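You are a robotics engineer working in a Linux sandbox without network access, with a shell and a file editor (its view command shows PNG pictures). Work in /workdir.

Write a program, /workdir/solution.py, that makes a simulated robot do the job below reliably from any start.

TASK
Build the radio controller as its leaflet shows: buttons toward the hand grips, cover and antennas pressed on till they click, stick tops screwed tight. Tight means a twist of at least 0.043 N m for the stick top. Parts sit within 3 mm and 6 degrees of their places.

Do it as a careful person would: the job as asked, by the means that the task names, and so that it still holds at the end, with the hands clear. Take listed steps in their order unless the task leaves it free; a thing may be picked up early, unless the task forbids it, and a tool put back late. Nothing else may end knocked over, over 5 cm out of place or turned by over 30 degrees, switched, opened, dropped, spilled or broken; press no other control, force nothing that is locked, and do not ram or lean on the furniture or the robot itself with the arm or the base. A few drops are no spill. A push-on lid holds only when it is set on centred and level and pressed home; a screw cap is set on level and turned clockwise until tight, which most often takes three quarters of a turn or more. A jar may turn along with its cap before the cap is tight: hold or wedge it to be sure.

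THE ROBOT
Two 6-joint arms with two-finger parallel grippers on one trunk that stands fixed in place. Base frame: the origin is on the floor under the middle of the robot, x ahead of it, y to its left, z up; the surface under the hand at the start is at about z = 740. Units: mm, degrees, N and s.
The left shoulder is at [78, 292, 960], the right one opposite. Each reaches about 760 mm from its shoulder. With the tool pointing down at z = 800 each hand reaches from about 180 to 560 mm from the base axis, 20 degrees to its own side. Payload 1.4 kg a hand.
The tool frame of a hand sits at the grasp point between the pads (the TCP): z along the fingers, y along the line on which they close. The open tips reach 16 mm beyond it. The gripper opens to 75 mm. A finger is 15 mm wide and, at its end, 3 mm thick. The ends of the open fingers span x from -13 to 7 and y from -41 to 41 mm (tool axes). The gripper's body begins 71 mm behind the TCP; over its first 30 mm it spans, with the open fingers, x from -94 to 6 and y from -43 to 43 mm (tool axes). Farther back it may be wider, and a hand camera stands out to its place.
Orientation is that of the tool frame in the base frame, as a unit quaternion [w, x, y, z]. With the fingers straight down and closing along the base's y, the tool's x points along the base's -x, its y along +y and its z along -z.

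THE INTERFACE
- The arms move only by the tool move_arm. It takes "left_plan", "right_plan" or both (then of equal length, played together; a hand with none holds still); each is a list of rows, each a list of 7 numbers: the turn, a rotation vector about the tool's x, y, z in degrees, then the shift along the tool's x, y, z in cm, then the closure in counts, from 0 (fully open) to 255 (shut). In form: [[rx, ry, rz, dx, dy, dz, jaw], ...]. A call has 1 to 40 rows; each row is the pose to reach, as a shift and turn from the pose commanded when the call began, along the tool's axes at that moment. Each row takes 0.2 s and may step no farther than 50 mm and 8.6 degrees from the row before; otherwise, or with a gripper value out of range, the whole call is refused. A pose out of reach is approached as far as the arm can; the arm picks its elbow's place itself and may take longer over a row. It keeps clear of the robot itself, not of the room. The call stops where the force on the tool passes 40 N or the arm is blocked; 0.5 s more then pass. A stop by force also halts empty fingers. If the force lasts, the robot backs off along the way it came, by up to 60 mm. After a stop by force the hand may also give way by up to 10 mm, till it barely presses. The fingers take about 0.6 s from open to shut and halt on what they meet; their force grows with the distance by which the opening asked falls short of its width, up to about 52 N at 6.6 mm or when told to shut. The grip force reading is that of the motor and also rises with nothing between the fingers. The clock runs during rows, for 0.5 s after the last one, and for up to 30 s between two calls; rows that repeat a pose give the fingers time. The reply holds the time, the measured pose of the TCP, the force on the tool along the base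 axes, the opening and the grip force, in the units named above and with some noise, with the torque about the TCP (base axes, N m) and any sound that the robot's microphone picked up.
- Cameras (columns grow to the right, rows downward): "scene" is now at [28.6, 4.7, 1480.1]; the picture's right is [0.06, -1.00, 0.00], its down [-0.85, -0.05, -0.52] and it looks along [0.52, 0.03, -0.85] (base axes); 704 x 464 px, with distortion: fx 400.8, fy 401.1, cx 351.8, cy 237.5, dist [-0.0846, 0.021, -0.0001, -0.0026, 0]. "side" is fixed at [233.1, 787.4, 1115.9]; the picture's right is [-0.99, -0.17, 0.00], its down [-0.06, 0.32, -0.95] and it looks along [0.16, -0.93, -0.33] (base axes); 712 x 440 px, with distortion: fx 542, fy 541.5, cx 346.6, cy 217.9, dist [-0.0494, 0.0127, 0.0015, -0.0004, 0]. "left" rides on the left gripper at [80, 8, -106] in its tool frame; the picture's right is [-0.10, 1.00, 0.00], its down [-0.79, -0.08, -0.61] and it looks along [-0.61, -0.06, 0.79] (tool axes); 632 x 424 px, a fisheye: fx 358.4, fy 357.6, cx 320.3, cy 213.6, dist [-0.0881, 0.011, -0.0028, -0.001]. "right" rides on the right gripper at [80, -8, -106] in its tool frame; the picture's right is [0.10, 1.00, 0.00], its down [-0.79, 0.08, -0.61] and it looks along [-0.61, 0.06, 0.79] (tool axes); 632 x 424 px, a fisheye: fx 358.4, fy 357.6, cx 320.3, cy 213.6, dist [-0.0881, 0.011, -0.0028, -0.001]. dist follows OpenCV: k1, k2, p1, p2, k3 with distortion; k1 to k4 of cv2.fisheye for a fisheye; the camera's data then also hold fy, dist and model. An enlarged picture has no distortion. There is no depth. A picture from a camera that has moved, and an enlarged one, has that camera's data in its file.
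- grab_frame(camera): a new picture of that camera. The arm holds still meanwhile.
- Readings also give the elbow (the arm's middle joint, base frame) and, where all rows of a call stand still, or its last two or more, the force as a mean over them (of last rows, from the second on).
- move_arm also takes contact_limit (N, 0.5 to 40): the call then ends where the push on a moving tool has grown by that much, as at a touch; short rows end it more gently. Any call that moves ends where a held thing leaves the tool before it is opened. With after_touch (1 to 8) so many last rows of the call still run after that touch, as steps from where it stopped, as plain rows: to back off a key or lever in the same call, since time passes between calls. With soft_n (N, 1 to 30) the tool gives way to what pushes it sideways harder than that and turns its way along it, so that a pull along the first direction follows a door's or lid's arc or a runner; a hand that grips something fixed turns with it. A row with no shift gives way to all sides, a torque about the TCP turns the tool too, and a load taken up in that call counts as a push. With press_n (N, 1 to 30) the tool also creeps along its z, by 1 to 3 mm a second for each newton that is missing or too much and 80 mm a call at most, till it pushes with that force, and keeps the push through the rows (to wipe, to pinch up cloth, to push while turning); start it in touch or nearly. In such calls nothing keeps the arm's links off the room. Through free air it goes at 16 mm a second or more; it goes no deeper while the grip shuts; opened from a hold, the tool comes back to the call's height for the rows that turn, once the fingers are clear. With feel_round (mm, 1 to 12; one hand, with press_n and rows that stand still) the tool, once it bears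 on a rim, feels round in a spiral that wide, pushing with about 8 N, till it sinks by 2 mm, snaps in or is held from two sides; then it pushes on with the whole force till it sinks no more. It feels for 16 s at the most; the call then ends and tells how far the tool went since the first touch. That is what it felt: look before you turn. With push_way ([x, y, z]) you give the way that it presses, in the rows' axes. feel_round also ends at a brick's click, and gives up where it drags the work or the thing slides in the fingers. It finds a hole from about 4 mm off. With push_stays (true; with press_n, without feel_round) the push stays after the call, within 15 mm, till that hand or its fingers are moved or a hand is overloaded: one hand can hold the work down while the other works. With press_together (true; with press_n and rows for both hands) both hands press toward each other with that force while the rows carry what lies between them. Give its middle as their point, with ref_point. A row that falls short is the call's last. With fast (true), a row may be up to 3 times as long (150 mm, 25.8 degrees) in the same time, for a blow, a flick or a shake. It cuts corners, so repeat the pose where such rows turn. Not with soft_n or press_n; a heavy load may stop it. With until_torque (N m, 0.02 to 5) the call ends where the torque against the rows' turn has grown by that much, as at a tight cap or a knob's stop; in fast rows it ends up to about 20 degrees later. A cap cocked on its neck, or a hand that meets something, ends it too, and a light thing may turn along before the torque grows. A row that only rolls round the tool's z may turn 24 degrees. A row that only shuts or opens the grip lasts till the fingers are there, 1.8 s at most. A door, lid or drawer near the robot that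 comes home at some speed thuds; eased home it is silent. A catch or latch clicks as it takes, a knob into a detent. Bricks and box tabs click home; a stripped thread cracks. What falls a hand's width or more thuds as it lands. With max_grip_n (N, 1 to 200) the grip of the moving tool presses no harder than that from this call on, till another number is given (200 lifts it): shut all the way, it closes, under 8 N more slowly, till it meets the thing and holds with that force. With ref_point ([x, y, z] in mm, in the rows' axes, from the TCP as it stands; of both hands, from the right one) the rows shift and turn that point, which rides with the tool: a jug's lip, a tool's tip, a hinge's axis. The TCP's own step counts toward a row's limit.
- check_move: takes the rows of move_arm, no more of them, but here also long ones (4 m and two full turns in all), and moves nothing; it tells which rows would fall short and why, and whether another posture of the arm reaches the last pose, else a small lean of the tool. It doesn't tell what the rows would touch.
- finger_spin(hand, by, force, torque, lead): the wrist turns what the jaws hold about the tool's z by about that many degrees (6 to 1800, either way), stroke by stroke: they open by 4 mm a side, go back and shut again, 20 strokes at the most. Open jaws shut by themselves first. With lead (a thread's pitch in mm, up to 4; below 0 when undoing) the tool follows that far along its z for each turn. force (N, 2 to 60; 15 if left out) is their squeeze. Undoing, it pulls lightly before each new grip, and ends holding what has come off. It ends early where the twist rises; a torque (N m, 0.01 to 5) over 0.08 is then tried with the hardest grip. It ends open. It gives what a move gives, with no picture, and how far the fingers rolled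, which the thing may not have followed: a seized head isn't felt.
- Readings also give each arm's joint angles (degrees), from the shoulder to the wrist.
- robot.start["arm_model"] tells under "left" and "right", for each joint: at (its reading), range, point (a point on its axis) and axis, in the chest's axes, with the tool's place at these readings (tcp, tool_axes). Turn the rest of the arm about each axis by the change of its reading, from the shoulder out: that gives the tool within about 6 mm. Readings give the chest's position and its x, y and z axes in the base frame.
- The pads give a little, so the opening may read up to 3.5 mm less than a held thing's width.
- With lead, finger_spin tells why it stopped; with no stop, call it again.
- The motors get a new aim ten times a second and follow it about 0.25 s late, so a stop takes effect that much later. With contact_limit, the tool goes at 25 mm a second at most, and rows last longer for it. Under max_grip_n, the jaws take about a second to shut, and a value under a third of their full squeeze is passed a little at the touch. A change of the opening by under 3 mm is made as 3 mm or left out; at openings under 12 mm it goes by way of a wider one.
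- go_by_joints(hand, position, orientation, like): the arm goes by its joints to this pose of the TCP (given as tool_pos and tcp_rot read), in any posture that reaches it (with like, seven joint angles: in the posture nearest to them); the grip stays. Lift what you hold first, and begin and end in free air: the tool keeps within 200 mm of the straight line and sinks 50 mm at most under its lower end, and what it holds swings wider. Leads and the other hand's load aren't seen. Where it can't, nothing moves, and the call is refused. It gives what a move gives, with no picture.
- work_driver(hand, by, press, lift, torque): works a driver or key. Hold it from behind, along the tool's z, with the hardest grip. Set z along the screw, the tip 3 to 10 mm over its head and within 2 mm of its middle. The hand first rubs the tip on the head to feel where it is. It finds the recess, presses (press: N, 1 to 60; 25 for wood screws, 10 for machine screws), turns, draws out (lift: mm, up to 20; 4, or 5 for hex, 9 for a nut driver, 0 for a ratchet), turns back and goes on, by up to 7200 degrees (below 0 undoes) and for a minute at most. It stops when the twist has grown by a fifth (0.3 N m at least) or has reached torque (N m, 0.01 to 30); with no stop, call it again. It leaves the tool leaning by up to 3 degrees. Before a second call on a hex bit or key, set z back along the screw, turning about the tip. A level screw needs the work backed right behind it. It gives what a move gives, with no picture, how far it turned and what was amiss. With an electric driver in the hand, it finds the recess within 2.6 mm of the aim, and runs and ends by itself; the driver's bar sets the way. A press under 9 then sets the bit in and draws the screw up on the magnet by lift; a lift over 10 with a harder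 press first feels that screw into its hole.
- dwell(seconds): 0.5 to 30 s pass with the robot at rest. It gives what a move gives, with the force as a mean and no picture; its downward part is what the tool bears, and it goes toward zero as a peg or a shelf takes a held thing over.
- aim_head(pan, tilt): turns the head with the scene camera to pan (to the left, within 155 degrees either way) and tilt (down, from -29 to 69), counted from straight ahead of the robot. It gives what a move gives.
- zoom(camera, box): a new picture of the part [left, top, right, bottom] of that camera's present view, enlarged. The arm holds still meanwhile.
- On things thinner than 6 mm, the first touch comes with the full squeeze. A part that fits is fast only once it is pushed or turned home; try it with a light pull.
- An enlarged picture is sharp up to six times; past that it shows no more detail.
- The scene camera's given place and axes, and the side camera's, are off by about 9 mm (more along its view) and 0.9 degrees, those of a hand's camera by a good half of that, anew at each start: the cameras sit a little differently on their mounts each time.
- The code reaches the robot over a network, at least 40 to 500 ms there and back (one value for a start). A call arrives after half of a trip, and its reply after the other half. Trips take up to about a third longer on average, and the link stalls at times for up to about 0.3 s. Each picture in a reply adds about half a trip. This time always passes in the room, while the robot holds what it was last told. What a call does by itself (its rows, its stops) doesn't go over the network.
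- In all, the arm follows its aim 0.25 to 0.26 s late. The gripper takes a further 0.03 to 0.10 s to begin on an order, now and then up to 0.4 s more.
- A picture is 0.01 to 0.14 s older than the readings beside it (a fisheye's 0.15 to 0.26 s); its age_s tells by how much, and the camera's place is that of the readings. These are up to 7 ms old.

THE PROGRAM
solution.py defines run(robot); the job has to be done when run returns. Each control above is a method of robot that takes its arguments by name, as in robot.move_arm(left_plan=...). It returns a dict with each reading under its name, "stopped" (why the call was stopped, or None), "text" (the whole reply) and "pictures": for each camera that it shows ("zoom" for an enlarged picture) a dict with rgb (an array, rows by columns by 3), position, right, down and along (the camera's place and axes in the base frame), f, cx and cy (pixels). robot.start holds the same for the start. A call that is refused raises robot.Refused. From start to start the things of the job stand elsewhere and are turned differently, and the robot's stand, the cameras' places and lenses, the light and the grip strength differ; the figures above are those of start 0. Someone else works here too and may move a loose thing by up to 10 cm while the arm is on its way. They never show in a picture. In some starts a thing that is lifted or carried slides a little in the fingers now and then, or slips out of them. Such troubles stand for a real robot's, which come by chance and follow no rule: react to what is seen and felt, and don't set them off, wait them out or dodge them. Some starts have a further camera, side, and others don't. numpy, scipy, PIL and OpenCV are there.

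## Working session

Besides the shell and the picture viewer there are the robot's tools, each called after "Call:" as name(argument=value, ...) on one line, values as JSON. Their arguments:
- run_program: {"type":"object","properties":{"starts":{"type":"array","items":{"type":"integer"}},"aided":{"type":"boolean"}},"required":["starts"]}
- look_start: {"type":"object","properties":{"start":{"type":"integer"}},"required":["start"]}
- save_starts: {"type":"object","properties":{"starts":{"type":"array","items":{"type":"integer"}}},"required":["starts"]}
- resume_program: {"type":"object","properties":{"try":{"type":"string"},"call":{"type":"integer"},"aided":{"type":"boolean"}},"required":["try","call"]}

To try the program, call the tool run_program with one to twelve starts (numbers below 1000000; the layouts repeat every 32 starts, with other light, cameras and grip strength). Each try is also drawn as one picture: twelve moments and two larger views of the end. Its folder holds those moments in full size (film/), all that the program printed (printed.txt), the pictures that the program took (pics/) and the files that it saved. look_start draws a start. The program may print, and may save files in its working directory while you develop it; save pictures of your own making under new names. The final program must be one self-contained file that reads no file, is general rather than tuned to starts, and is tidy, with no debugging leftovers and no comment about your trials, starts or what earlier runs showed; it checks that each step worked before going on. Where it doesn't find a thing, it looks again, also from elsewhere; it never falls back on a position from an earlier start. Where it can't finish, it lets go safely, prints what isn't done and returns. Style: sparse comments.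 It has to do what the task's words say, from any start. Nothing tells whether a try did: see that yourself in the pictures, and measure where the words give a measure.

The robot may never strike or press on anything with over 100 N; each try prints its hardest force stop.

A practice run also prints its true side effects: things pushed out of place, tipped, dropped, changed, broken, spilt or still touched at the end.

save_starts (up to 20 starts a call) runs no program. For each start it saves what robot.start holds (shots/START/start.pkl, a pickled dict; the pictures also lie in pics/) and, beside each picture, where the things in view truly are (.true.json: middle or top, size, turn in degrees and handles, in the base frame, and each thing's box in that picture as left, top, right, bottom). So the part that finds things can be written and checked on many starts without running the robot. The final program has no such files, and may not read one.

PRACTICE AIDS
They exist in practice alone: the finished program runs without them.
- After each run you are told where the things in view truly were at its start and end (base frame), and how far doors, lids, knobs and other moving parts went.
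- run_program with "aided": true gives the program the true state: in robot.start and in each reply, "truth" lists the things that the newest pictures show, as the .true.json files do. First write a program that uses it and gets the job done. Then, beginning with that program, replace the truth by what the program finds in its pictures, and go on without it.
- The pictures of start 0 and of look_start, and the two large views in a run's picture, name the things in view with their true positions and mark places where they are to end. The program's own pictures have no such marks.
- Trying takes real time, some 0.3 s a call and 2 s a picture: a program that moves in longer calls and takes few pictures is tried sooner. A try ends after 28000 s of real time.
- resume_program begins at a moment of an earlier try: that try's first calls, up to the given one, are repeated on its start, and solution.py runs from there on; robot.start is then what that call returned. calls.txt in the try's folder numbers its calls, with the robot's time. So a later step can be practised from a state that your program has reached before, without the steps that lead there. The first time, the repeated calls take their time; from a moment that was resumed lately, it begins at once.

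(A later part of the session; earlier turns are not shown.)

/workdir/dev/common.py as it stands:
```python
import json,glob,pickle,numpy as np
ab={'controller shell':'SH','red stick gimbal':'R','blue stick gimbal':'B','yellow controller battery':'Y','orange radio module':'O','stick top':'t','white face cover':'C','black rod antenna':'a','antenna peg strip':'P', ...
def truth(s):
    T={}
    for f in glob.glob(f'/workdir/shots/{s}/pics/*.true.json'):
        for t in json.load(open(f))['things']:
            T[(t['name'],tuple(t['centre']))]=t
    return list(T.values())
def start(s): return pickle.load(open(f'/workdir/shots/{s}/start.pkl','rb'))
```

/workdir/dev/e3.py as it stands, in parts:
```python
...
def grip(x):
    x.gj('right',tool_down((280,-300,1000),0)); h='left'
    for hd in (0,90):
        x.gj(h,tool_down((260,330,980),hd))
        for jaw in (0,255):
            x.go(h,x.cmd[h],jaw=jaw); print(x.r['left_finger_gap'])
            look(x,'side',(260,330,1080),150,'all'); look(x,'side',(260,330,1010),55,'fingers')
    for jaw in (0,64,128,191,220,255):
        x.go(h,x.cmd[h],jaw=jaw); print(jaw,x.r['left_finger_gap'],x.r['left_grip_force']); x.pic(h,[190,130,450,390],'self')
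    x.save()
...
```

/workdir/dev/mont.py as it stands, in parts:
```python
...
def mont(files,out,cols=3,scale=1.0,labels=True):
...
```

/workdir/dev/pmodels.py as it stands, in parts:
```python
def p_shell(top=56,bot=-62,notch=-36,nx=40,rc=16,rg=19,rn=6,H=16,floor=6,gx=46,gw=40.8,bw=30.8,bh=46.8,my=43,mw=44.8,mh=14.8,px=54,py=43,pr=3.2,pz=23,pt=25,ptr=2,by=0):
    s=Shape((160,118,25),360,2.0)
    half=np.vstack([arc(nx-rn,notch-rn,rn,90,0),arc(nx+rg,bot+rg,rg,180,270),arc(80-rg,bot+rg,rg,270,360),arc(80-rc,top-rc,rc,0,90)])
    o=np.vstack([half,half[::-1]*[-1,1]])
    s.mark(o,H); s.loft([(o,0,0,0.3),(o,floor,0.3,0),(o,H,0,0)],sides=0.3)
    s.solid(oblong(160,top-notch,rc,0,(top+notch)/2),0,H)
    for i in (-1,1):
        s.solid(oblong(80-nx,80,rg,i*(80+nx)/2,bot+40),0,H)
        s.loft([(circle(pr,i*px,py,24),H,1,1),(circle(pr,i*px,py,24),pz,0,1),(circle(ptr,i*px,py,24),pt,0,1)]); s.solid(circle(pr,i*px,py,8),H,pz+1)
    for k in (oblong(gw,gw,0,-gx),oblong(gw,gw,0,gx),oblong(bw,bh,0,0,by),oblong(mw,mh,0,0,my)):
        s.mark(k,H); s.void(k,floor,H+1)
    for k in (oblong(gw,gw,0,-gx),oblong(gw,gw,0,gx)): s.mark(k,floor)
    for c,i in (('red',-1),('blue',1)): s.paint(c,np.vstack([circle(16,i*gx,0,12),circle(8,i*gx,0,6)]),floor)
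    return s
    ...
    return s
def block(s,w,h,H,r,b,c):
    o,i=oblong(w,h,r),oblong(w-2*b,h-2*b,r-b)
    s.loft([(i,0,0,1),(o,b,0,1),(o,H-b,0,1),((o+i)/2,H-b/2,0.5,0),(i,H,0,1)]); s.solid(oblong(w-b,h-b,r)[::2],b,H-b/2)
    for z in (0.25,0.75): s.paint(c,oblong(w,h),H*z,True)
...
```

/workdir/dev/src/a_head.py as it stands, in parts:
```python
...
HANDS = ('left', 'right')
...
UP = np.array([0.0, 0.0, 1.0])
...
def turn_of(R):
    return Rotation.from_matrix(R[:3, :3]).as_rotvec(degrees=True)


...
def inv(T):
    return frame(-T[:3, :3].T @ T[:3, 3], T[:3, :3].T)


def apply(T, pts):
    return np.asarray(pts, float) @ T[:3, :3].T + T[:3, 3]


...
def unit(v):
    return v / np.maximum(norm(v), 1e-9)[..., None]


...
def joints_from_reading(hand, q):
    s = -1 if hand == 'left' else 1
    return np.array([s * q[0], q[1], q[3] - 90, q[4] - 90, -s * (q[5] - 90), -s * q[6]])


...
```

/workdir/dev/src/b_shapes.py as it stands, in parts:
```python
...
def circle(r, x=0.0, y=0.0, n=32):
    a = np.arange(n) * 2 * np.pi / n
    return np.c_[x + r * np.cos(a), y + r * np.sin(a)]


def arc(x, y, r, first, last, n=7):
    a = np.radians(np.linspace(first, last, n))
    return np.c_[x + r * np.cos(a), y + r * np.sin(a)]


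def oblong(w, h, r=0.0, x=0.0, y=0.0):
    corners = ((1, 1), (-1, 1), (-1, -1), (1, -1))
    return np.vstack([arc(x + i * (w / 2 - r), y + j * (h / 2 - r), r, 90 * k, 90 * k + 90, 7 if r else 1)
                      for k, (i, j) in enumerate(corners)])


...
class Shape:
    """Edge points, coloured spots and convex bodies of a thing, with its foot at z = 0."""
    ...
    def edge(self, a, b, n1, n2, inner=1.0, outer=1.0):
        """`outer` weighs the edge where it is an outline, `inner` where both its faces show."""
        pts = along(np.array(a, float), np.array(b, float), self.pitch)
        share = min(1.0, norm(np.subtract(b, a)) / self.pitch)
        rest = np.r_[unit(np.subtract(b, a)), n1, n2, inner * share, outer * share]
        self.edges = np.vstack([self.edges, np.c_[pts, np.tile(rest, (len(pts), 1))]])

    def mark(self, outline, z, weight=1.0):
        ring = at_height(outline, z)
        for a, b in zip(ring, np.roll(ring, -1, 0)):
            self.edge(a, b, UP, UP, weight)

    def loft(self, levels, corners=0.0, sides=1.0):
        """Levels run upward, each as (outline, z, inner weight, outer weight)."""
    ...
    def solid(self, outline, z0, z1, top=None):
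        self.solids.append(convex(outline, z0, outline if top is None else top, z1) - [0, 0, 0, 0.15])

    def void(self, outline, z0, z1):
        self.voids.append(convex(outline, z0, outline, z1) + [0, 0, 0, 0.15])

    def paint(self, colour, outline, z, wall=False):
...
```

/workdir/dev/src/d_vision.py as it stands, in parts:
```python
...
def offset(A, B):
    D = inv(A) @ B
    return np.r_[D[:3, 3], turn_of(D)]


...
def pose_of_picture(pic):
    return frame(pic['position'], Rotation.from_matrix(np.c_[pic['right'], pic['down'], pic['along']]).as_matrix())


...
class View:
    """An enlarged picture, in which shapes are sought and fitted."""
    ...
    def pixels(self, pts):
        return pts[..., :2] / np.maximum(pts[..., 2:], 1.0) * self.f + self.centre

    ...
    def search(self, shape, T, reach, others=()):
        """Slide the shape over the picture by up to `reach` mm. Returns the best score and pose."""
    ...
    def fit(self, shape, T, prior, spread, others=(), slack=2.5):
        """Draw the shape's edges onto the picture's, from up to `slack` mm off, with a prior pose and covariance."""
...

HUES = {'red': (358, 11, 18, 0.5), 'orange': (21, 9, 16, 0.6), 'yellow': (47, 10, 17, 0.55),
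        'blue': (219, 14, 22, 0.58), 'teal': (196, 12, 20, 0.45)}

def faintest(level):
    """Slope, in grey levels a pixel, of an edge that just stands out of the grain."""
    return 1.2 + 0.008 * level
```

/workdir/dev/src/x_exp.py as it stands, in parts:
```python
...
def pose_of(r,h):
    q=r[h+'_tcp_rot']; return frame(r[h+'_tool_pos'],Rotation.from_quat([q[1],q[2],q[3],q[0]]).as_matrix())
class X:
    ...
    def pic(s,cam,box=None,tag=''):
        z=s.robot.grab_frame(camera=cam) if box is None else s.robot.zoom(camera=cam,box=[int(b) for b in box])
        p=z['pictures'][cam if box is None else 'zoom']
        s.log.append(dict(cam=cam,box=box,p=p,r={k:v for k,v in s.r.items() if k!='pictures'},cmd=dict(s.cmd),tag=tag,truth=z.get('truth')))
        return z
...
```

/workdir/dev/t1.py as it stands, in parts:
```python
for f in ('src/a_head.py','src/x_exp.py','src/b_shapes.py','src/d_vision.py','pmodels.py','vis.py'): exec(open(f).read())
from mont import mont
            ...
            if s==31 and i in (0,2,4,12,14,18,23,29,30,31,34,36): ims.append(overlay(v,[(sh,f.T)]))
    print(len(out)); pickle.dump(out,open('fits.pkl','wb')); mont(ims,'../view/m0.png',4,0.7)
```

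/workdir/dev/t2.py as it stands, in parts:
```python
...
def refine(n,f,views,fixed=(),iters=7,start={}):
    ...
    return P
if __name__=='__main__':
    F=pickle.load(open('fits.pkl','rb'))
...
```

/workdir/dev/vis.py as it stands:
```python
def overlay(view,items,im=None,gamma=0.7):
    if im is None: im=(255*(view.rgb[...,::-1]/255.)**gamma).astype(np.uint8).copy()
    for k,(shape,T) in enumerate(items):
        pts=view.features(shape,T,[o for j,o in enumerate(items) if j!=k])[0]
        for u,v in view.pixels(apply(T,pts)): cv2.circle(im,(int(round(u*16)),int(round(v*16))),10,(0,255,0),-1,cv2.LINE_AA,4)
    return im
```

```bash
cd /workdir/dev; cat > t3.py <<'E'
from t1 import *
F=pickle.load(open('fits.pkl','rb')); ims=[]
def side(d,x0,w,z0,z1,s):
    v=View(d['l']['p']); T=d['T']; eye=inv(T)[:3,3]-[x0,0,0]; u=unit(np.cross(UP,eye))
    X,Z=np.meshgrid(np.arange(-w*s,w*s)/s,np.arange(z1*s,z0*s,-1)/s); P=X[...,None]*u+Z[...,None]*UP+[x0,0,0]
    im=cv2.remap(v.rgb[...,::-1].copy(),v.pixels(apply(T,P)).astype('f4'),None,cv2.INTER_CUBIC); im=(255*(im/255.)**0.6).astype('u1')
    for z in range(0,z1,5): cv2.putText(im,str(z),(0,int((z1-z)*s)),0,0.4,(0,255,255)); cv2.circle(im,(w*s,int((z1-z)*s)),1,(0,255,0))
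    cv2.putText(im,'el %.0f'%np.degrees(np.arcsin(unit(eye)[2])),(40,12),0,0.4,(0,255,255)); return im
el=lambda d:unit(inv(d['T'])[:3,3])[2]; res=lambda d:d['l']['p']['f']/d['T'][2,3]
g=lambda n:[d for d in F if d['n'].startswith(n) and d['e']>0.5]
ims=[side(min(g('red'),key=lambda d:el(d)-0.1*res(d)),0,30,-12,48,8),side(min(g('yell'),key=el),0,30,-12,48,8),side(min(g('stick'),key=el),0,12,-4,20,20),side(max(g('stick'),key=res),0,12,-4,20,20)]
a=sorted(g('ante'),key=lambda d:el(d)-0.15*res(d)); ims+=[side(a[0],27,20,3,43,12),side(a[1],27,20,3,43,12),side(a[0],27,48,0,96,5),side(min(g('white'),key=el),70,30,-20,40,8)]
mont(ims,'../view/m0.png',4)
E
python3 t3.py
```

```text
(no output)
```

View /workdir/view/m0.png

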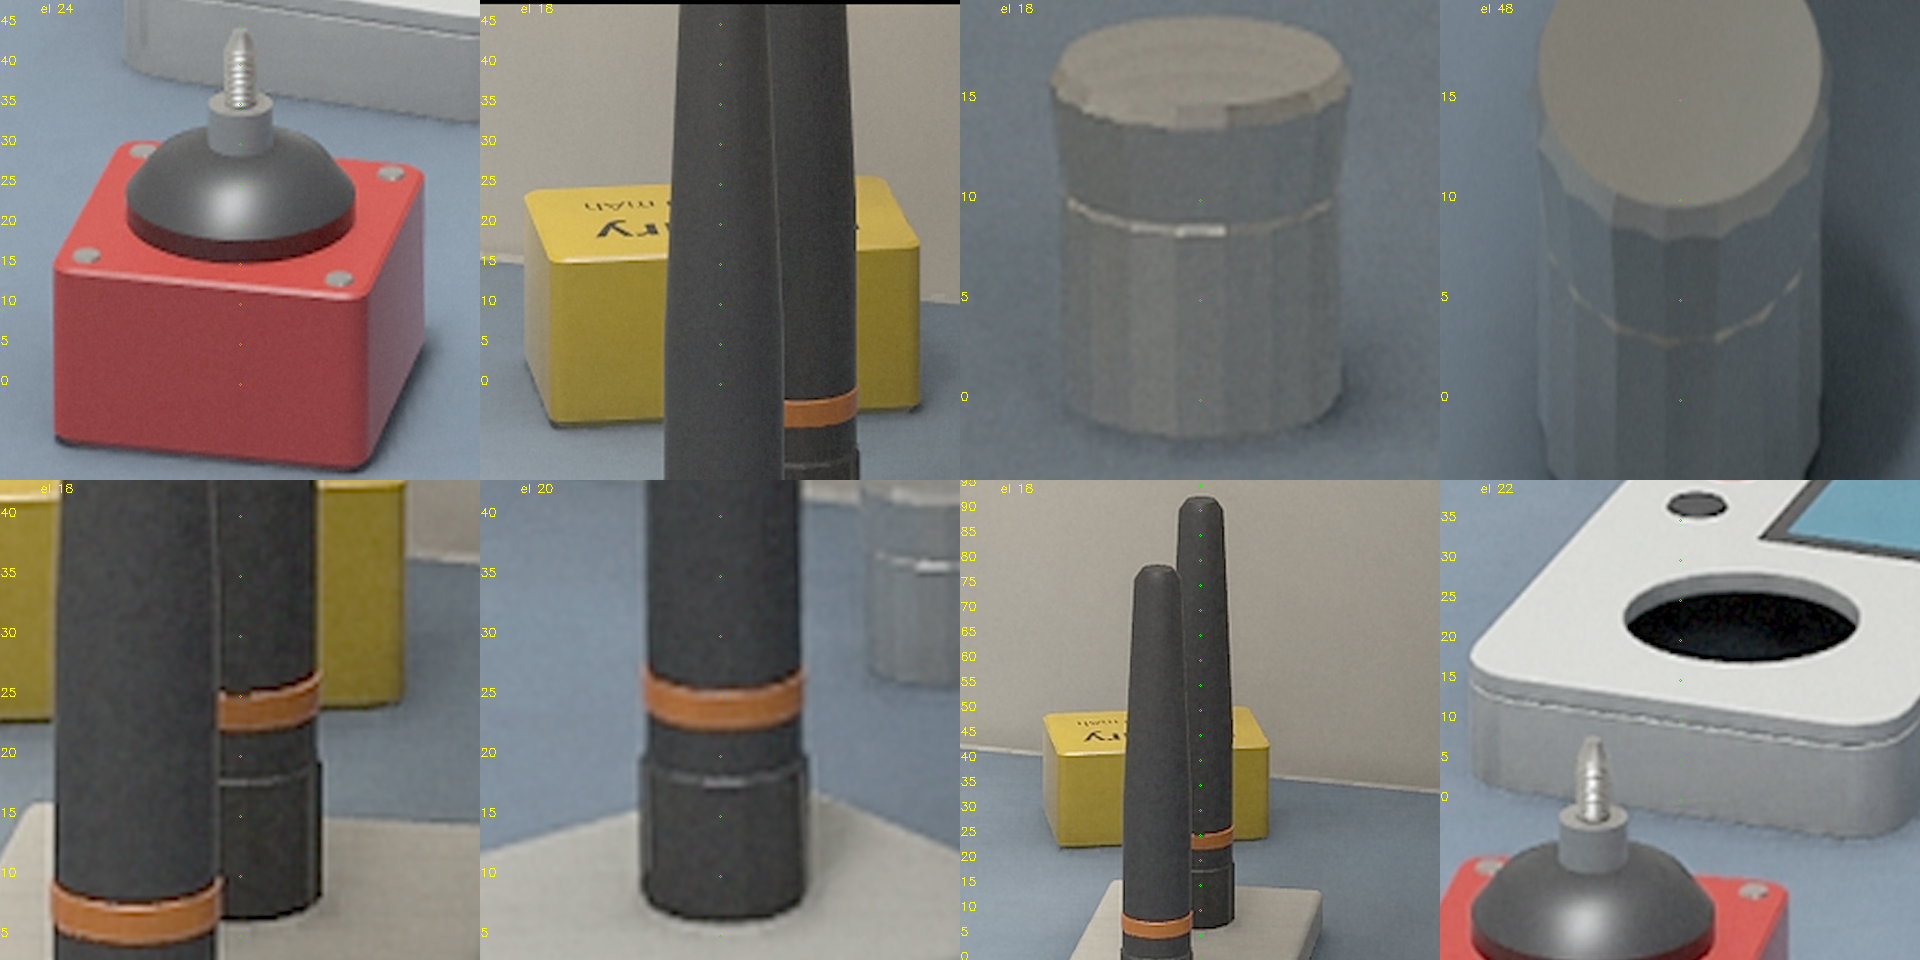

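```bash
cd /workdir/dev; python3 - <<'E'
import re
s=open('pmodels.py').read()
a=s.index('def block'); 
s=s[:a]+'''def block(s,w,h,H,r,b,c,b0=None,r0=None):
    b0=b if b0 is None else b0
    def ring(b,a): i=b*(1-np.cos(np.radians(a))); return oblong(w-2*i,h-2*i,max(r-i,0.2))
    lv=[(ring(b0,a),b0*(1-np.sin(np.radians(a))),0,1) for a in (90,60,30,0)]+[(ring(b,a),H-b*(1-np.sin(np.radians(a))),0.4*(a==45),1) for a in (0,22,45,68,90)]
    s.loft(lv); s.solid(oblong(w,h,r)[[0,3,6,7,10,13,14,17,20,21,24,27]],b0,H-b)
    for z in (0.25,0.75): s.paint(c,oblong(w,h),H*z,True)
def p_gimbal(H=22,r=3.2,b=1,b0=1,sx=16,sr=1.75,sz=0.3,dr=14.2,d0=3.2,d1r=11,d1=7,cz=9.1,cr=4,ct=36,tr=2,tz=42.6,T=44.8,c='red'):
    s=Shape((40,40,45),90,1.5); block(s,40,40,22,r,b,c,b0)
    for x,y in oblong(2*sx,2*sx): s.mark(circle(sr,x,y,16),H+sz)
    s.loft([(circle(dr),H,1,1),(circle(dr),H+d0,0,1),(circle(d1r),H+d1,0,1),(circle(cr),H+cz,0.5,1),(circle(cr),ct,0.5,1)])
    s.loft([(circle(tr,n=16),ct,0,0),(circle(tr,n=16),tz,0,1),(circle(1,n=16),T,0,1)])
    s.solid(circle(dr,n=16),H,H+d0);s.solid(circle(dr,n=16),H+d0,H+d1,circle(d1r,n=16));s.solid(circle(d1r,n=16),H+d1,H+cz,circle(cr,n=16)); s.solid(circle(cr,n=8),H,ct); s.solid(circle(tr,n=8),H,tz)
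    s.paint(c,circle(17.5,n=12),H)
    return s
def p_battery(w=30,r=2,b=1,b0=1):
    H=21; s=Shape((30,46,21),180,1.5); block(s,w,46,H,r,b,'yellow',b0); s.paint('yellow',[(x,y) for x in(-12,12) for y in (-19,-7,7,19)],H); return s
def p_module(h=14,H=26,r=2,b=1,sp=5,sw=1.6,sh=9,sz=0.1):
    s=Shape((44,14,26),180,1.5); block(s,44,h,H,r,b,'orange'); s.paint('orange',[(x,y) for x in(-19,19) for y in (-4,0,4)],H)
    for i in range(-3,4): s.mark(oblong(sw,sh,0,i*sp),H+sz,0.6)
    return s
def p_top(r0=7.1,z0=10.6,r1=6.7,z2=15.7,r3=7.1,H=16.8):
    s=Shape((15,15,17),0,1.0); s.loft([(circle(r0),0,0,1),(circle(r0),z0,0.3,1),(circle(r1),z0+0.3,0,0),(circle(7.45),z2,0.3,1),(circle(r3),H,1,1)]); s.solid(circle(6.7,n=16),0,H); s.solid(circle(6.7),11,z2,circle(7.45)); s.solid(circle(r0),0,z0)
    s.paint('grey',circle(4,n=6),H); return s
def p_rod(s,x,z,r0=7,z0=12,r1=6.8,za=16.5,zb=19.5,r2=6.5,z2=38,r3=4.5,z3=81.7,r4=3,H=84):
    c=lambda r:circle(r,x)
    s.loft([(c(r0),z,0,1),(c(r0),z+z0,0,1),(c(r2),z+z0+0.3,0,0),(c(r2),z+z2,0,1),(c(r3),z+z3,0,1),(c(r4),z+H,0,1)])
    s.loft([(c(r1),z+za,1,1),(c(r1),z+zb,1,1)])
    s.solid(circle(r0,x,0,16),z,z+z0); s.solid(circle(r2,x,0,16),z,z+z2); s.solid(circle(r2,x,0,16),z+z2,z+z3,circle(r3,x,0,16))
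    for k in (5,25,40,55,70): s.paint('black',circle(7.1-max(k-30,0)*0.04,x,0,8),z+k,True)
def p_strip(h=44,T=8,b=0.9,ax=27,r0=7,z0=12,r1=6.8,za=16.5,zb=19.5,r2=6.5,z2=38,r3=4.5,z3=81.7,r4=3,H=84):
    s=Shape((100,44,90),180,2.0); block(s,100,h,T,1.2,b,'white'); s.spots={}
    s.paint('white',[(x,y) for x in(-44,-12,0,12,44) for y in (-16,0,16)],T)
    for i in (-1,1): p_rod(s,i*ax,T,r0,z0,r1,za,zb,r2,z2,r3,z3,r4,H)
    return s
'''
s=s.replace("rc=16,rg=19,rn=6,H=16,floor=6,gx=46,gw=40.8,bw=30.8,bh=46.8,my=43,mw=44.8,mh=14.8,px=54,py=43,pr=3.2,pz=23,pt=25,ptr=2,by=0)","rc=16,rg=18,rn=7,H=16,floor=5,gx=46,gw=40.5,bw=30.5,bh=46.5,my=43,mw=44.5,mh=14.5,px=54,py=43,pr=3,pz=22.4,pt=24.8,ptr=2,by=0,lay=5)").replace("(o,floor,0.3,0)","(o,lay,0.3,0)").replace("sh=23","sh=22")
open('pmodels.py','w').write(s)
E
python3 t1.py >/dev/null; python3 t2.py
```

```text
controller shell 31 [0.82 0.13 0.93] top=56.03 bot=-61.92 notch=-35.79 nx=39.94 rc=16.51 rg=18.37 rn=7.07(±0.1) H=15.88 floor=4.91 gx=45.99 gw=40.53 bw=30.46 bh=46.45 my=42.99 mw=44.40 mh=14.42 px=53.98 py=43.01 pr=3.01 pz=22.26(±0.3) pt=24.65(±0.2) ptr=2.12(±0.1) by=0.01 lay=4.92
white face cover 8 [0.9  0.07 0.95] W=58.04 rc=8.03 H=14.24 hx=46.03 hy=0.01 hr=14.99 fw=44.09 fh=28.04 fy=8.02 sw=38.25 sh=22.28 sy=8.00 br=3.96 bx=14.02 by=-17.01 dz=0.43
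red stick gimbal 11 [0.9  0.05 0.99] H=22.46 r=3.26 b=-0.00 b0=2.35 sx=16.01 sr=1.74 sz=0.25 dr=14.36 d0=3.07 d1r=11.10(±0.1) d1=6.89(±0.1) cz=9.08 cr=4.03 ct=36.47 tr=2.00 tz=43.07(±0.1) T=45.33
blue stick gimbal 11 [0.88 0.06 0.96] H=22.44 r=3.35 b=0.18 b0=2.36 sx=15.97 sr=1.73 sz=0.21 dr=14.36 d0=3.00 d1r=10.97(±0.1) d1=6.95(±0.1) cz=9.06 cr=4.02 ct=36.41 tr=1.98 tz=42.98(±0.1) T=45.24
yellow controller battery 7 [0.9  0.04 0.9 ] w=30.04 r=2.10 b=0.09 b0=2.30
orange radio module 7 [0.89 0.03 0.82] h=14.01 H=24.49(±0.1) r=2.12 b=-0.00 sp=5.00 sw=1.65 sh=9.02 sz=0.54
stick top 7 [0.74 0.05 1.  ] r0=7.00 z0=10.52 r1=7.12 z2=15.49 r3=7.06 H=16.56
antenna peg strip 9 [0.83 0.09 0.93] h=45.04 T=8.85 b=2.96(±0.2) ax=26.66 r0=6.76 z0=11.13(±0.3) r1=6.45 za=15.68 zb=18.96 r2=6.35 z2=38.55(±0.5) r3=4.39 z3=80.84(±0.2) r4=2.97(±0.2) H=82.94(±0.2)
```

```bash
cd /workdir/dev; cat > src/c_models.py <<'E'


DECK, FLOOR = 15.9, 4.9
POCKETS = {'red': (-46, 0), 'blue': (46, 0), 'battery': (0, 0), 'module': (0, 43)}
PEGS = ((-54, 43), (54, 43))


def grid(xs, ys):
    return list(itertools.product(xs, ys))


def shell_shape():
    s = Shape((160, 124, 25), 360, 2.0)
    half = np.vstack([arc(33, -42.8, 7, 90, 0), arc(58.3, -43.6, 18.3, 180, 270),
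                      arc(61.7, -43.6, 18.3, 270, 360), arc(63.5, 39.5, 16.5, 0, 90)])
    rim = np.vstack([half, half[::-1] * [-1, 1]])
    s.mark(rim, DECK)
    s.loft([(rim, 0, 0, 0.3), (rim, FLOOR, 0.3, 0), (rim, DECK, 0, 0)], sides=0.3)
    s.solid(oblong(160, 91.8, 16.5, 0, 10.1), 0, DECK)
    for x, y in PEGS:
        s.solid(oblong(40, 56, 18.3, np.sign(x) * 60, -33.9), 0, DECK)
        s.loft([(circle(3, x, y, 24), DECK, 1, 1), (circle(3, x, y, 24), 22.3, 0, 1), (circle(2.1, x, y, 24), 24.7, 0, 1)])
        s.solid(circle(3, x, y, 8), DECK, 24)
    for name, size in (('red', (40.5, 40.5)), ('blue', (40.5, 40.5)), ('battery', (30.5, 46.5)), ('module', (44.4, 14.4))):
        mouth = oblong(*size, 0, *POCKETS[name])
        s.mark(mouth, DECK)
        s.void(mouth, FLOOR, DECK + 1)
        if name in HUES:
            s.mark(mouth, FLOOR)
            s.paint(name, np.vstack([circle(16, *POCKETS[name], 12), circle(8, *POCKETS[name], 6)]), FLOOR)
    return s


def block_shape(size, height, corner, colour, period, foot=1.2):
    s = Shape(size, period, 1.5)
    w, h = size[:2]
    rim = oblong(w, h, corner)
    s.loft([(oblong(w - 2 * foot, h - 2 * foot, corner - foot), 0, 0, 1), (rim, foot, 0, 1), (rim, height, 0.5, 1)])
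    s.solid(rim[np.arange(28) % 7 % 3 == 0], foot, height)
    if height > 10:
        s.paint(colour, oblong(w, h), 0.25 * height, wall=True)
        s.paint(colour, oblong(w, h), 0.75 * height, wall=True)
    return s


def lathe(s, profile):
    """Profile rows: radius, z, inner weight, outer weight."""
    s.loft([(circle(r, n=32 if r > 2 else 16), *rest) for r, *rest in profile])
    for (r0, z0, *_), (r1, z1, *_) in zip(profile, profile[1:]):
        if z1 - z0 > 1:
            s.solid(circle(r0, n=16), z0 - 0.15, z1 + 0.15, circle(r1, n=16))


def gimbal_shape(colour):
    s = block_shape((40, 40, 45), 21.95, 3.3, colour, 90)
    for x, y in oblong(32, 32):
        s.mark(circle(1.74, x, y, 16), 22.4)
    lathe(s, [(14.3, 22, 1, 1), (14.3, 25.3, 0, 1), (11, 29.2, 0, 1), (4, 31.3, 0.5, 1), (4, 36.2, 0.5, 1)])
    lathe(s, [(2, 36.2, 0, 0), (2, 42.8, 0, 1), (1, 45, 0, 1)])
    s.paint(colour, circle(17.5, n=12), 22)
    return s


def battery_shape():
    s = block_shape((30, 46, 21), 20.6, 2.1, 'yellow', 180)
    s.paint('yellow', grid((-12, 12), (-19, -7, 7, 19)), 20.6)
    return s


def module_shape():
    s = block_shape((44, 14, 26), 25.7, 2.1, 'orange', 180)
    s.paint('orange', grid((-19, 19), (-4, 0, 4)), 25.7)
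    for x in range(-15, 16, 5):
        s.mark(oblong(1.65, 9, 0, x), 26.2, 0.5)
    return s


def cover_shape():
    s = Shape((148, 58, 14.5), 360, 2.0)
    rim = oblong(148, 58, 8)
    s.loft([(rim, 0, 0, 0.5), (rim, 14.2, 1, 1)])
    s.solid(rim, 0, 14.2)
    for x in (-46, 46):
        s.mark(circle(15, x), 14.2)
        s.void(circle(15, x, 0, 16), -1, 15)
    for outline in [oblong(44.1, 28, 0, 0, 8), oblong(38.2, 22.2, 0, 0, 8)] + [circle(4, x, -17, 16) for x in (-14, 0, 14)]:
        s.mark(outline, 14.6)
    s.paint('white', grid((-68, -26, 26, 68), (-20, 0, 20)), 14.2)
    s.paint('teal', grid((-14, 0, 14), (2, 14)), 14.6)
    return s


def top_shape():
    s = Shape((15, 15, 16.7), 0, 1.0)
    lathe(s, [(7.03, 0, 0, 1), (7.03, 10.5, 0.3, 1), (6.9, 10.8, 0, 0), (7.47, 15.55, 0.3, 1), (7.08, 16.6, 1, 1)])
    s.paint('grey', circle(4, n=6), 16.7)
    return s


def antenna_shape():
    s = Shape((14, 14, 84), 0, 1.5)
    lathe(s, [(6.9, 0, 0, 1), (6.9, 11.7, 0, 1), (6.45, 12, 0, 0), (6.45, 39, 0, 1), (4.45, 81.9, 0, 1), (3, 84, 0, 1)])
    s.loft([(circle(6.6), 16.1, 1, 1), (circle(6.6), 19.3, 1, 1)])
    for z in (6, 28, 45, 65):
        s.paint('black', circle(7.6 - max(z - 30, 0) * 0.05, n=6), z, wall=True)
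    s.paint('orange', circle(7, n=8), 17.7, wall=True)
    return s


def strip_shape():
    s = block_shape((100, 44, 17), 7.8, 1.2, 'white', 180, foot=0.4)
    s.paint('white', grid((-44, -12, 0, 12, 44), (-16, 0, 16)), 7.8)
    return s
E
python3 - <<'E'
s=open('/workdir/dev/src/d_vision.py').read()
a=s.index("HUES = {"); b=s.index("def faintest")
h=s[a:b]; s=s[:a]+s[b:]
open('/workdir/dev/src/d_vision.py','w').write(s)
s=open('/workdir/dev/src/c_models.py').read()
s=s.replace("PEGS = ((-54, 43), (54, 43))\n","PEGS = ((-54, 43), (54, 43))\n# Hue, its sure and its farthest deviation, least saturation.\n"+h.rstrip()+"\n")
open('/workdir/dev/src/c_models.py','w').write(s)
E
cat > t4.py <<'E'
from t2 import *
from common import start
exec(open('src/c_models.py').read())
import t1; t1.HUES=HUES
def p_fing(t0=1.7,z1=2,t1=5,z2=-14,t2=15,t3=27,xb0=-4,xb1=-22,yb1=0.0,xb2=-50,yb2=2,y0=0,gap='75'):
    s=Shape((60,100,40),360,1.5); g=float(gap)/2; s.middle=np.zeros(3)
    for i in (-1,1):
        def poly(P,w=1):
            P=np.array(P,float)+[0,g,0]; P[:,1]*=i
            for a,b in zip(P,P[1:]): s.edge(a,b,[1,0,0],[1,0,0],w)
        poly([(6.3,t0,16),(6.3,t1,z1),(6.3,t2,z2),(6.3,t3,-30)])
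        poly([(6.3,y0,16),(6.3,t0,16)],3)
        if g>14: poly([(6.3,y0,16),(xb0,y0,16),(xb1,yb1,0),(xb2,yb2,-19)])
    return s
def undist(p,f=700,n=632):
    X,Y=np.meshgrid(np.arange(n),np.arange(n)); P=np.dstack([(X-n/2)/f,(Y-n*0.3)/f])
    uv=cv2.fisheye.distortPoints(P.reshape(1,-1,2),np.array([[p['f'],0,p['cx']],[0,p['fy'],p['cy']],[0,0,1]]),np.array(p['dist'])).reshape(n,n,2)
    return dict(p,rgb=cv2.remap(p['rgb'],uv.astype('f4'),None,cv2.INTER_CUBIC),f=f,cx=n/2,cy=n*0.3)
if __name__=='__main__':
    S=np.diag([4,4,4,.5,.5,.5])**2; V=[]; sh=p_fing()
    for s in range(20):
        st=start(s)
        for h in HANDS:
            p=st['pictures'][h]; T0=inv(pose_of_picture(p))@pose_of(st,h); v=View(undist(p))
            if s==0: print(h,inv(T0)[:3,3],turn_of(inv(T0)))
            T=v.search(sh,T0,10)[1]; r=v.fit(sh,T,T0,S,slack=4); V.append(dict(v=v,T=r.T,T0=T0,S=S,h=h))
    for h in HANDS: print(h,np.mean([inv(d['T0'])[:3,3] for d in V if d['h']==h],0),Rotation.from_matrix([inv(d['T0'])[:3,:3] for d in V if d['h']==h]).mean().as_rotvec(degrees=True))
    P=refine('finger',p_fing,V,fixed=('z2','y0','xb1','xb2'),iters=9)
    E=np.array([offset(d['T0'],d['T']) for d in V]); print(E.mean(0),E.std(0))
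    ims=[overlay(d['v'],[(p_fing(**P),d['T'])]) for d in V[:2]]
    L=pickle.load(open('../runs/007_start0/log.pkl','rb'))
    for l in L[8:]:
        v=View(l['p']); sh=p_fing(**P,gap=str(l['r']['left_finger_gap'])); r=v.fit(sh,V[0]['T'],V[0]['T0'],S); print(l['r']['left_finger_gap'],offset(V[0]['T0'],r.T),r.edges,r.scatter); ims.append(overlay(v,[(sh,r.T)]))
    print(E[0]); mont([ims[i] for i in (1,2,4)],'../view/m0.png',3)
E
python3 t4.py; cat > t5.py <<'E'
from t4 import *
F=pickle.load(open('fits.pkl','rb'))
for d in F:
    l=d['l']; h=l['cam']
    if h in HANDS and d['e']>0.6 and d['n'][:4] in('cont','whit','red ','blue'):
        M=pose_of(l['r'],h); X=inv(M)@pose_of_picture(l['p']); Tt=d['W']@inv(d['T'])@inv(X)
        print(d['s'],h[0],d['n'][:4],joints_from_reading(h,l['r'][h+'_joint angles']).round(0),'tool',offset(M,Tt),'base',Tt[:3,3]-M[:3,3],turn_of(Tt@inv(M)))
E
python3 t5.py
```

```text
left [  78.79    6.66 -106.5 ] [-28.49 -31.38  91.72]
right [  79.46   -7.97 -105.9 ] [-30.68 -27.7   81.04]
left [  79.66    7.94 -106.73] [-28.46 -31.35  91.76]
right [  79.41   -7.71 -105.77] [-30.56 -27.72  81.13]
finger 38 [0.65 0.09 1.  ] t0=2.84 z1=-1.13(±0.3) t1=5.79 t2=16.05(±0.2) t3=26.98(±0.8) xb0=-5.02 yb1=0.78 yb2=4.38
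[-1.17  0.4  -0.33  0.02 -0.15 -0.09] [4.53 4.   4.43 0.29 0.32 0.56]
74.6 [ 6.3  -3.17 -7.72 -0.03 -0.36  0.75] 0.7365379031045446 0.09144007045140795
56.6 [ 6.03 -3.4  -7.53 -0.45  0.78  0.42] 0.6769156867282305 0.0825546587407872
37.6 [ 6.35 -3.26 -7.43  0.19  0.02 -0.14] 0.5374040078357919 0.07568175465268998
18.5 [ 6.94 -3.17 -8.94 -0.43  0.31  0.49] 0.3596275036057889 0.06451432682910749
10.5 [ 6.33 -3.16 -6.79  0.65 -1.17 -0.35] 0.36030945485707244 0.08261191057620859
0.0 [-1.8  -4.35  1.86  0.31 -0.39 -0.25] 0.2752521124276032 0.05557805558380174
[ 6.61 -3.35 -7.59  0.    0.07  0.66]
31 r cont [ 17.  28.  11. -44.   0.   0.] tool [ 3.46 -7.87 -4.28 -0.3   2.14  3.9 ] base [-1.41 -8.65  3.91] [ 0.02  2.25 -3.85]
31 r cont [ 19.  38.  -4. -34.  -0. -68.] tool [-6.42 -7.23 -3.41  2.47  0.36  4.04] base [-1.13 -9.61  3.37] [-1.35  2.1  -4.05]
31 r cont [ 35.  18.  31. -63. -21. -56.] tool [ -2.73 -12.82   1.37   2.39   0.87   2.66] base [ -2.3  -12.98  -0.17] [-0.61  1.23 -3.42]
31 r red  [ 46.  20.  28. -53.  -0.  -0.] tool [  7.99 -13.21  -3.02   0.54   2.9    3.92] base [  3.76 -15.1    2.3 ] [-2.2   1.89 -3.96]
31 r red  [ 47.  26.  20. -47.  -0.  64.] tool [12.9   0.65 -1.64 -2.59  1.25  3.97] base [  4.08 -12.26   1.59] [-2.09  1.98 -3.97]
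31 r red  [ 29.   8.  47. -69.  21.  55.] tool [ 8.91 -2.72 -3.92 -2.22  1.22  4.52] base [ 2.1  -9.88 -0.18] [-0.93  3.99 -3.17]
31 r blue [ 41.  55. -30. -30.   0.   0.] tool [  6.14 -12.95  -2.04   0.28   2.69   3.78] base [  3.81 -13.9    1.39] [-1.73  2.09 -3.77]
31 r blue [ 30.  37.   4. -57.  19.  48.] tool [ 9.72 -1.61 -5.56 -1.56  2.14  5.43] base [ -0.2  -11.27   1.01] [-1.51  3.97 -4.29]
31 r blue [ 52.  37.   4. -57. -19. -48.] tool [ -1.57 -17.31   4.33   2.36   1.47   2.3 ] base [  3.6  -17.25  -3.26] [-1.2   1.45 -3.08]
31 r whit [ 17.  12.  39. -52.  -0.  67.] tool [ 5.54 -2.69 -2.44 -2.35 -0.19  3.82] base [ 2.05 -5.8   2.46] [ 0.48  2.32 -3.82]
31 r whit [ 21.  12.  39. -52.  -0. -67.] tool [-5.86 -6.88 -2.87  2.24  0.15  4.03] base [-0.9  -9.    2.83] [-1.42  1.73 -4.04]
31 r whit [ -9.  -6.  62. -67.  23.  66.] tool [ 0.06 -2.42 -2.18 -2.32 -0.57  4.94] base [ 1.55 -2.06  1.98] [ 2.67  3.3  -3.47]
23 r cont [ 14.  18.  26. -49.  -0.   0.] tool [ 1.88  3.87 -7.08 -0.09 -6.56  1.92] base [-3.38  3.13  6.89] [ 1.87 -6.29 -1.91]
23 r cont [ 11.  27.  13. -40.  -0.  68.] tool [-0.89  1.55 -8.26  5.88 -2.7   1.83] base [-1.39  1.17  8.25] [ 1.52 -6.28 -1.83]
23 r cont [ 17.  28.  12. -40.   0. -68.] tool [ 6.47  1.48 -7.83 -5.87 -2.47  2.  ] base [-2.92  5.95  7.84] [ 1.78 -6.12 -2.01]
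23 r red  [ 35.  31.  11. -48.  -0.  -0.] tool [-2.53 12.77 -5.91  0.13 -5.8   1.97] base [-5.68 11.64  6.05] [ 3.36 -4.74 -1.95]
23 r red  [ 35.  37.   2. -40.  -0.  65.] tool [-11.72   2.11  -6.32   5.64  -2.04   2.04] base [-4.12 11.19  6.3 ] [ 2.99 -5.2  -2.03]
23 r red  [ 35.  37.   2. -40.   0. -65.] tool [11.23  8.06 -6.83 -5.51 -2.31  1.77] base [-5.78 12.53  6.87] [ 3.65 -4.72 -1.79]
23 r red  [ 21.  18.  34. -67.  20.  52.] tool [ -8.61   3.24 -11.13   4.79  -2.7   -0.22] base [-2.3   3.88 13.72] [ 1.46 -4.99 -1.81]
23 r blue [ 49.  32.  10. -47.   0.   0.] tool [-5.   17.32 -4.72  0.12 -5.6   1.88] base [-9.98 14.86  5.19] [ 4.23 -3.66 -1.9 ]
23 r blue [ 49.  38.   1. -39.  -0.  64.] tool [-17.25   1.74  -5.38   5.48  -1.88   2.16] base [-8.42 15.16  5.37] [ 3.9  -4.3  -2.15]
23 r blue [ 48.  38.   1. -39.  -0. -65.] tool [14.43 13.26 -5.5  -5.18 -2.44  2.29] base [-10.12  16.78   5.5 ] [ 4.29 -3.8  -2.29]
23 r blue [ 34.  19.  33. -67.  20.  51.] tool [-12.66   5.31  -7.93   4.77  -2.94  -0.05] base [-5.08  8.34 12.49] [ 2.82 -4.43 -1.95]
23 r whit [ 23.   5.  48. -54.   0.  67.] tool [-6.38  0.44 -7.47  5.74 -3.04  2.42] base [-0.52  6.36  7.49] [ 3.1  -5.71 -2.43]
28 r cont [ 28.  28.  12. -40.  -0.  -8.] tool [ 6.02 -2.58 -5.09  3.11  0.77  1.75] base [-4.82 -4.47  5.06] [-3.18 -0.32 -1.77]
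28 r cont [ 28.  21.  22. -43.   0.  -8.] tool [ 5.97 -4.36 -4.21  3.    0.78  1.7 ] base [-4.1  -6.14  4.23] [-3.09 -0.3  -1.69]
28 r cont [ 29.  21.  23. -43.  -0.  40.] tool [ 9.38 -2.   -6.47  1.69  2.95  1.87] base [-1.37 -9.47  6.51] [-3.37 -0.55 -1.84]
28 r cont [ 29.  20.  23. -43.   0.  80.] tool [10.78  0.69 -6.36 -0.61  3.26  1.65] base [  2.99 -10.37   6.37] [-3.28 -0.53 -1.64]
28 r cont [ 29.  21.  22. -43.  -0.  -8.] tool [ 6.04 -2.98 -4.33  3.06  0.71  1.42] base [-4.58 -4.88  4.39] [-3.12 -0.42 -1.39]
28 r cont [ 28.  21.  23. -43.   0. -58.] tool [ 2.33 -2.31 -2.33  2.18 -1.79  1.24] base [-3.16 -0.83  2.36] [-2.79 -0.47 -1.22]
28 r cont [ 28.  20.  23. -43.  -0. -98.] tool [ 0.48  0.85 -1.29  0.29 -2.58  1.34] base [0.63 0.75 1.28] [-2.53 -0.64 -1.32]
28 r cont [ 29.  21.  22. -43.  -0.  -9.] tool [ 5.95 -3.51 -4.58  3.02  0.66  2.17] base [-4.4  -5.29  4.62] [-3.08 -0.4  -2.16]
28 r cont [ 28.  26.  22. -48.  -0.  -8.] tool [ 8.2  -2.88 -5.6   3.1   1.18  1.41] base [-6.69 -5.52  5.64] [-3.32  0.03 -1.4 ]
28 r cont [ 31.   8.  51. -78.  -4. -10.] tool [ 6.94 -5.16 -4.12  2.69  1.05  1.51] base [-5.66 -7.57  1.56] [-2.26  0.29 -2.33]
28 r cont [ 31.   6.  57. -87.  -4. -10.] tool [ 7.6  -5.34 -3.85  2.73  1.07  1.49] base [-6.18 -7.92  0.35] [-2.12  0.38 -2.48]
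28 r cont [ 29.  30.   8. -29.   1.  -8.] tool [ 4.67 -1.65 -3.29  3.14  0.02  1.6 ] base [-3.25 -2.92  4.04] [-3.17 -1.14 -1.05]
28 r cont [ 28.  45. -14. -22.   1.  -8.] tool [ 4.98 -1.52 -4.53  3.18  0.54  1.62] base [-3.39 -2.82  5.3 ] [-3.38 -0.66 -1.07]
28 r cont [ 28.  58. -35.  -2.   2.  -7.] tool [ 4.96 -1.33 -4.89  3.38  0.47  1.75] base [-2.26 -2.23  6.34] [-3.71 -0.86 -0.44]
28 l cont [-57.  64. -52. -17.   1.   7.] tool [-1.69 -2.36  2.96 -2.14 -1.84  0.07] base [-0.55 -3.01 -2.8 ] [-0.02 -2.82  0.12]
28 l cont [-57.  74. -71.  -5.   1.  35.] tool [-0.74 -5.9   2.91 -0.9  -2.38  0.26] base [-1.38 -5.85 -2.77] [-0.03 -2.56 -0.18]
28 l cont [-56.  73. -69.  -6.   1.  75.] tool [ 2.77 -4.62  3.47  0.96 -2.47  0.26] base [-1.07 -5.33 -3.39] [-0.13 -2.65 -0.21]
28 l cont [-56.  61. -45. -23.  -0. -14.] tool [-2.38 -2.55  1.7  -2.33 -0.43  0.09] base [-1.55 -3.23 -1.47] [ 0.34 -2.34  0.16]
28 l cont [-57.  73. -70.  -5.   1. -54.] tool [-4.64  0.93  0.73 -1.88  1.1   0.05] base [-0.76 -4.69 -0.61] [ 0.36 -2.15  0.02]
28 l cont [-53.  45.  -5. -61.  -5. -18.] tool [-0.51 -4.09 -0.59 -2.15 -0.27  0.75] base [-3.81 -1.54  0.64] [ 0.46 -2.25  0.09]
28 l cont [-52.  39.  16. -91. -11. -17.] tool [ 0.   -4.1  -2.48 -1.87  0.05  0.85] base [-4.4  0.1  1.9] [ 0.68 -1.89  0.43]
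```

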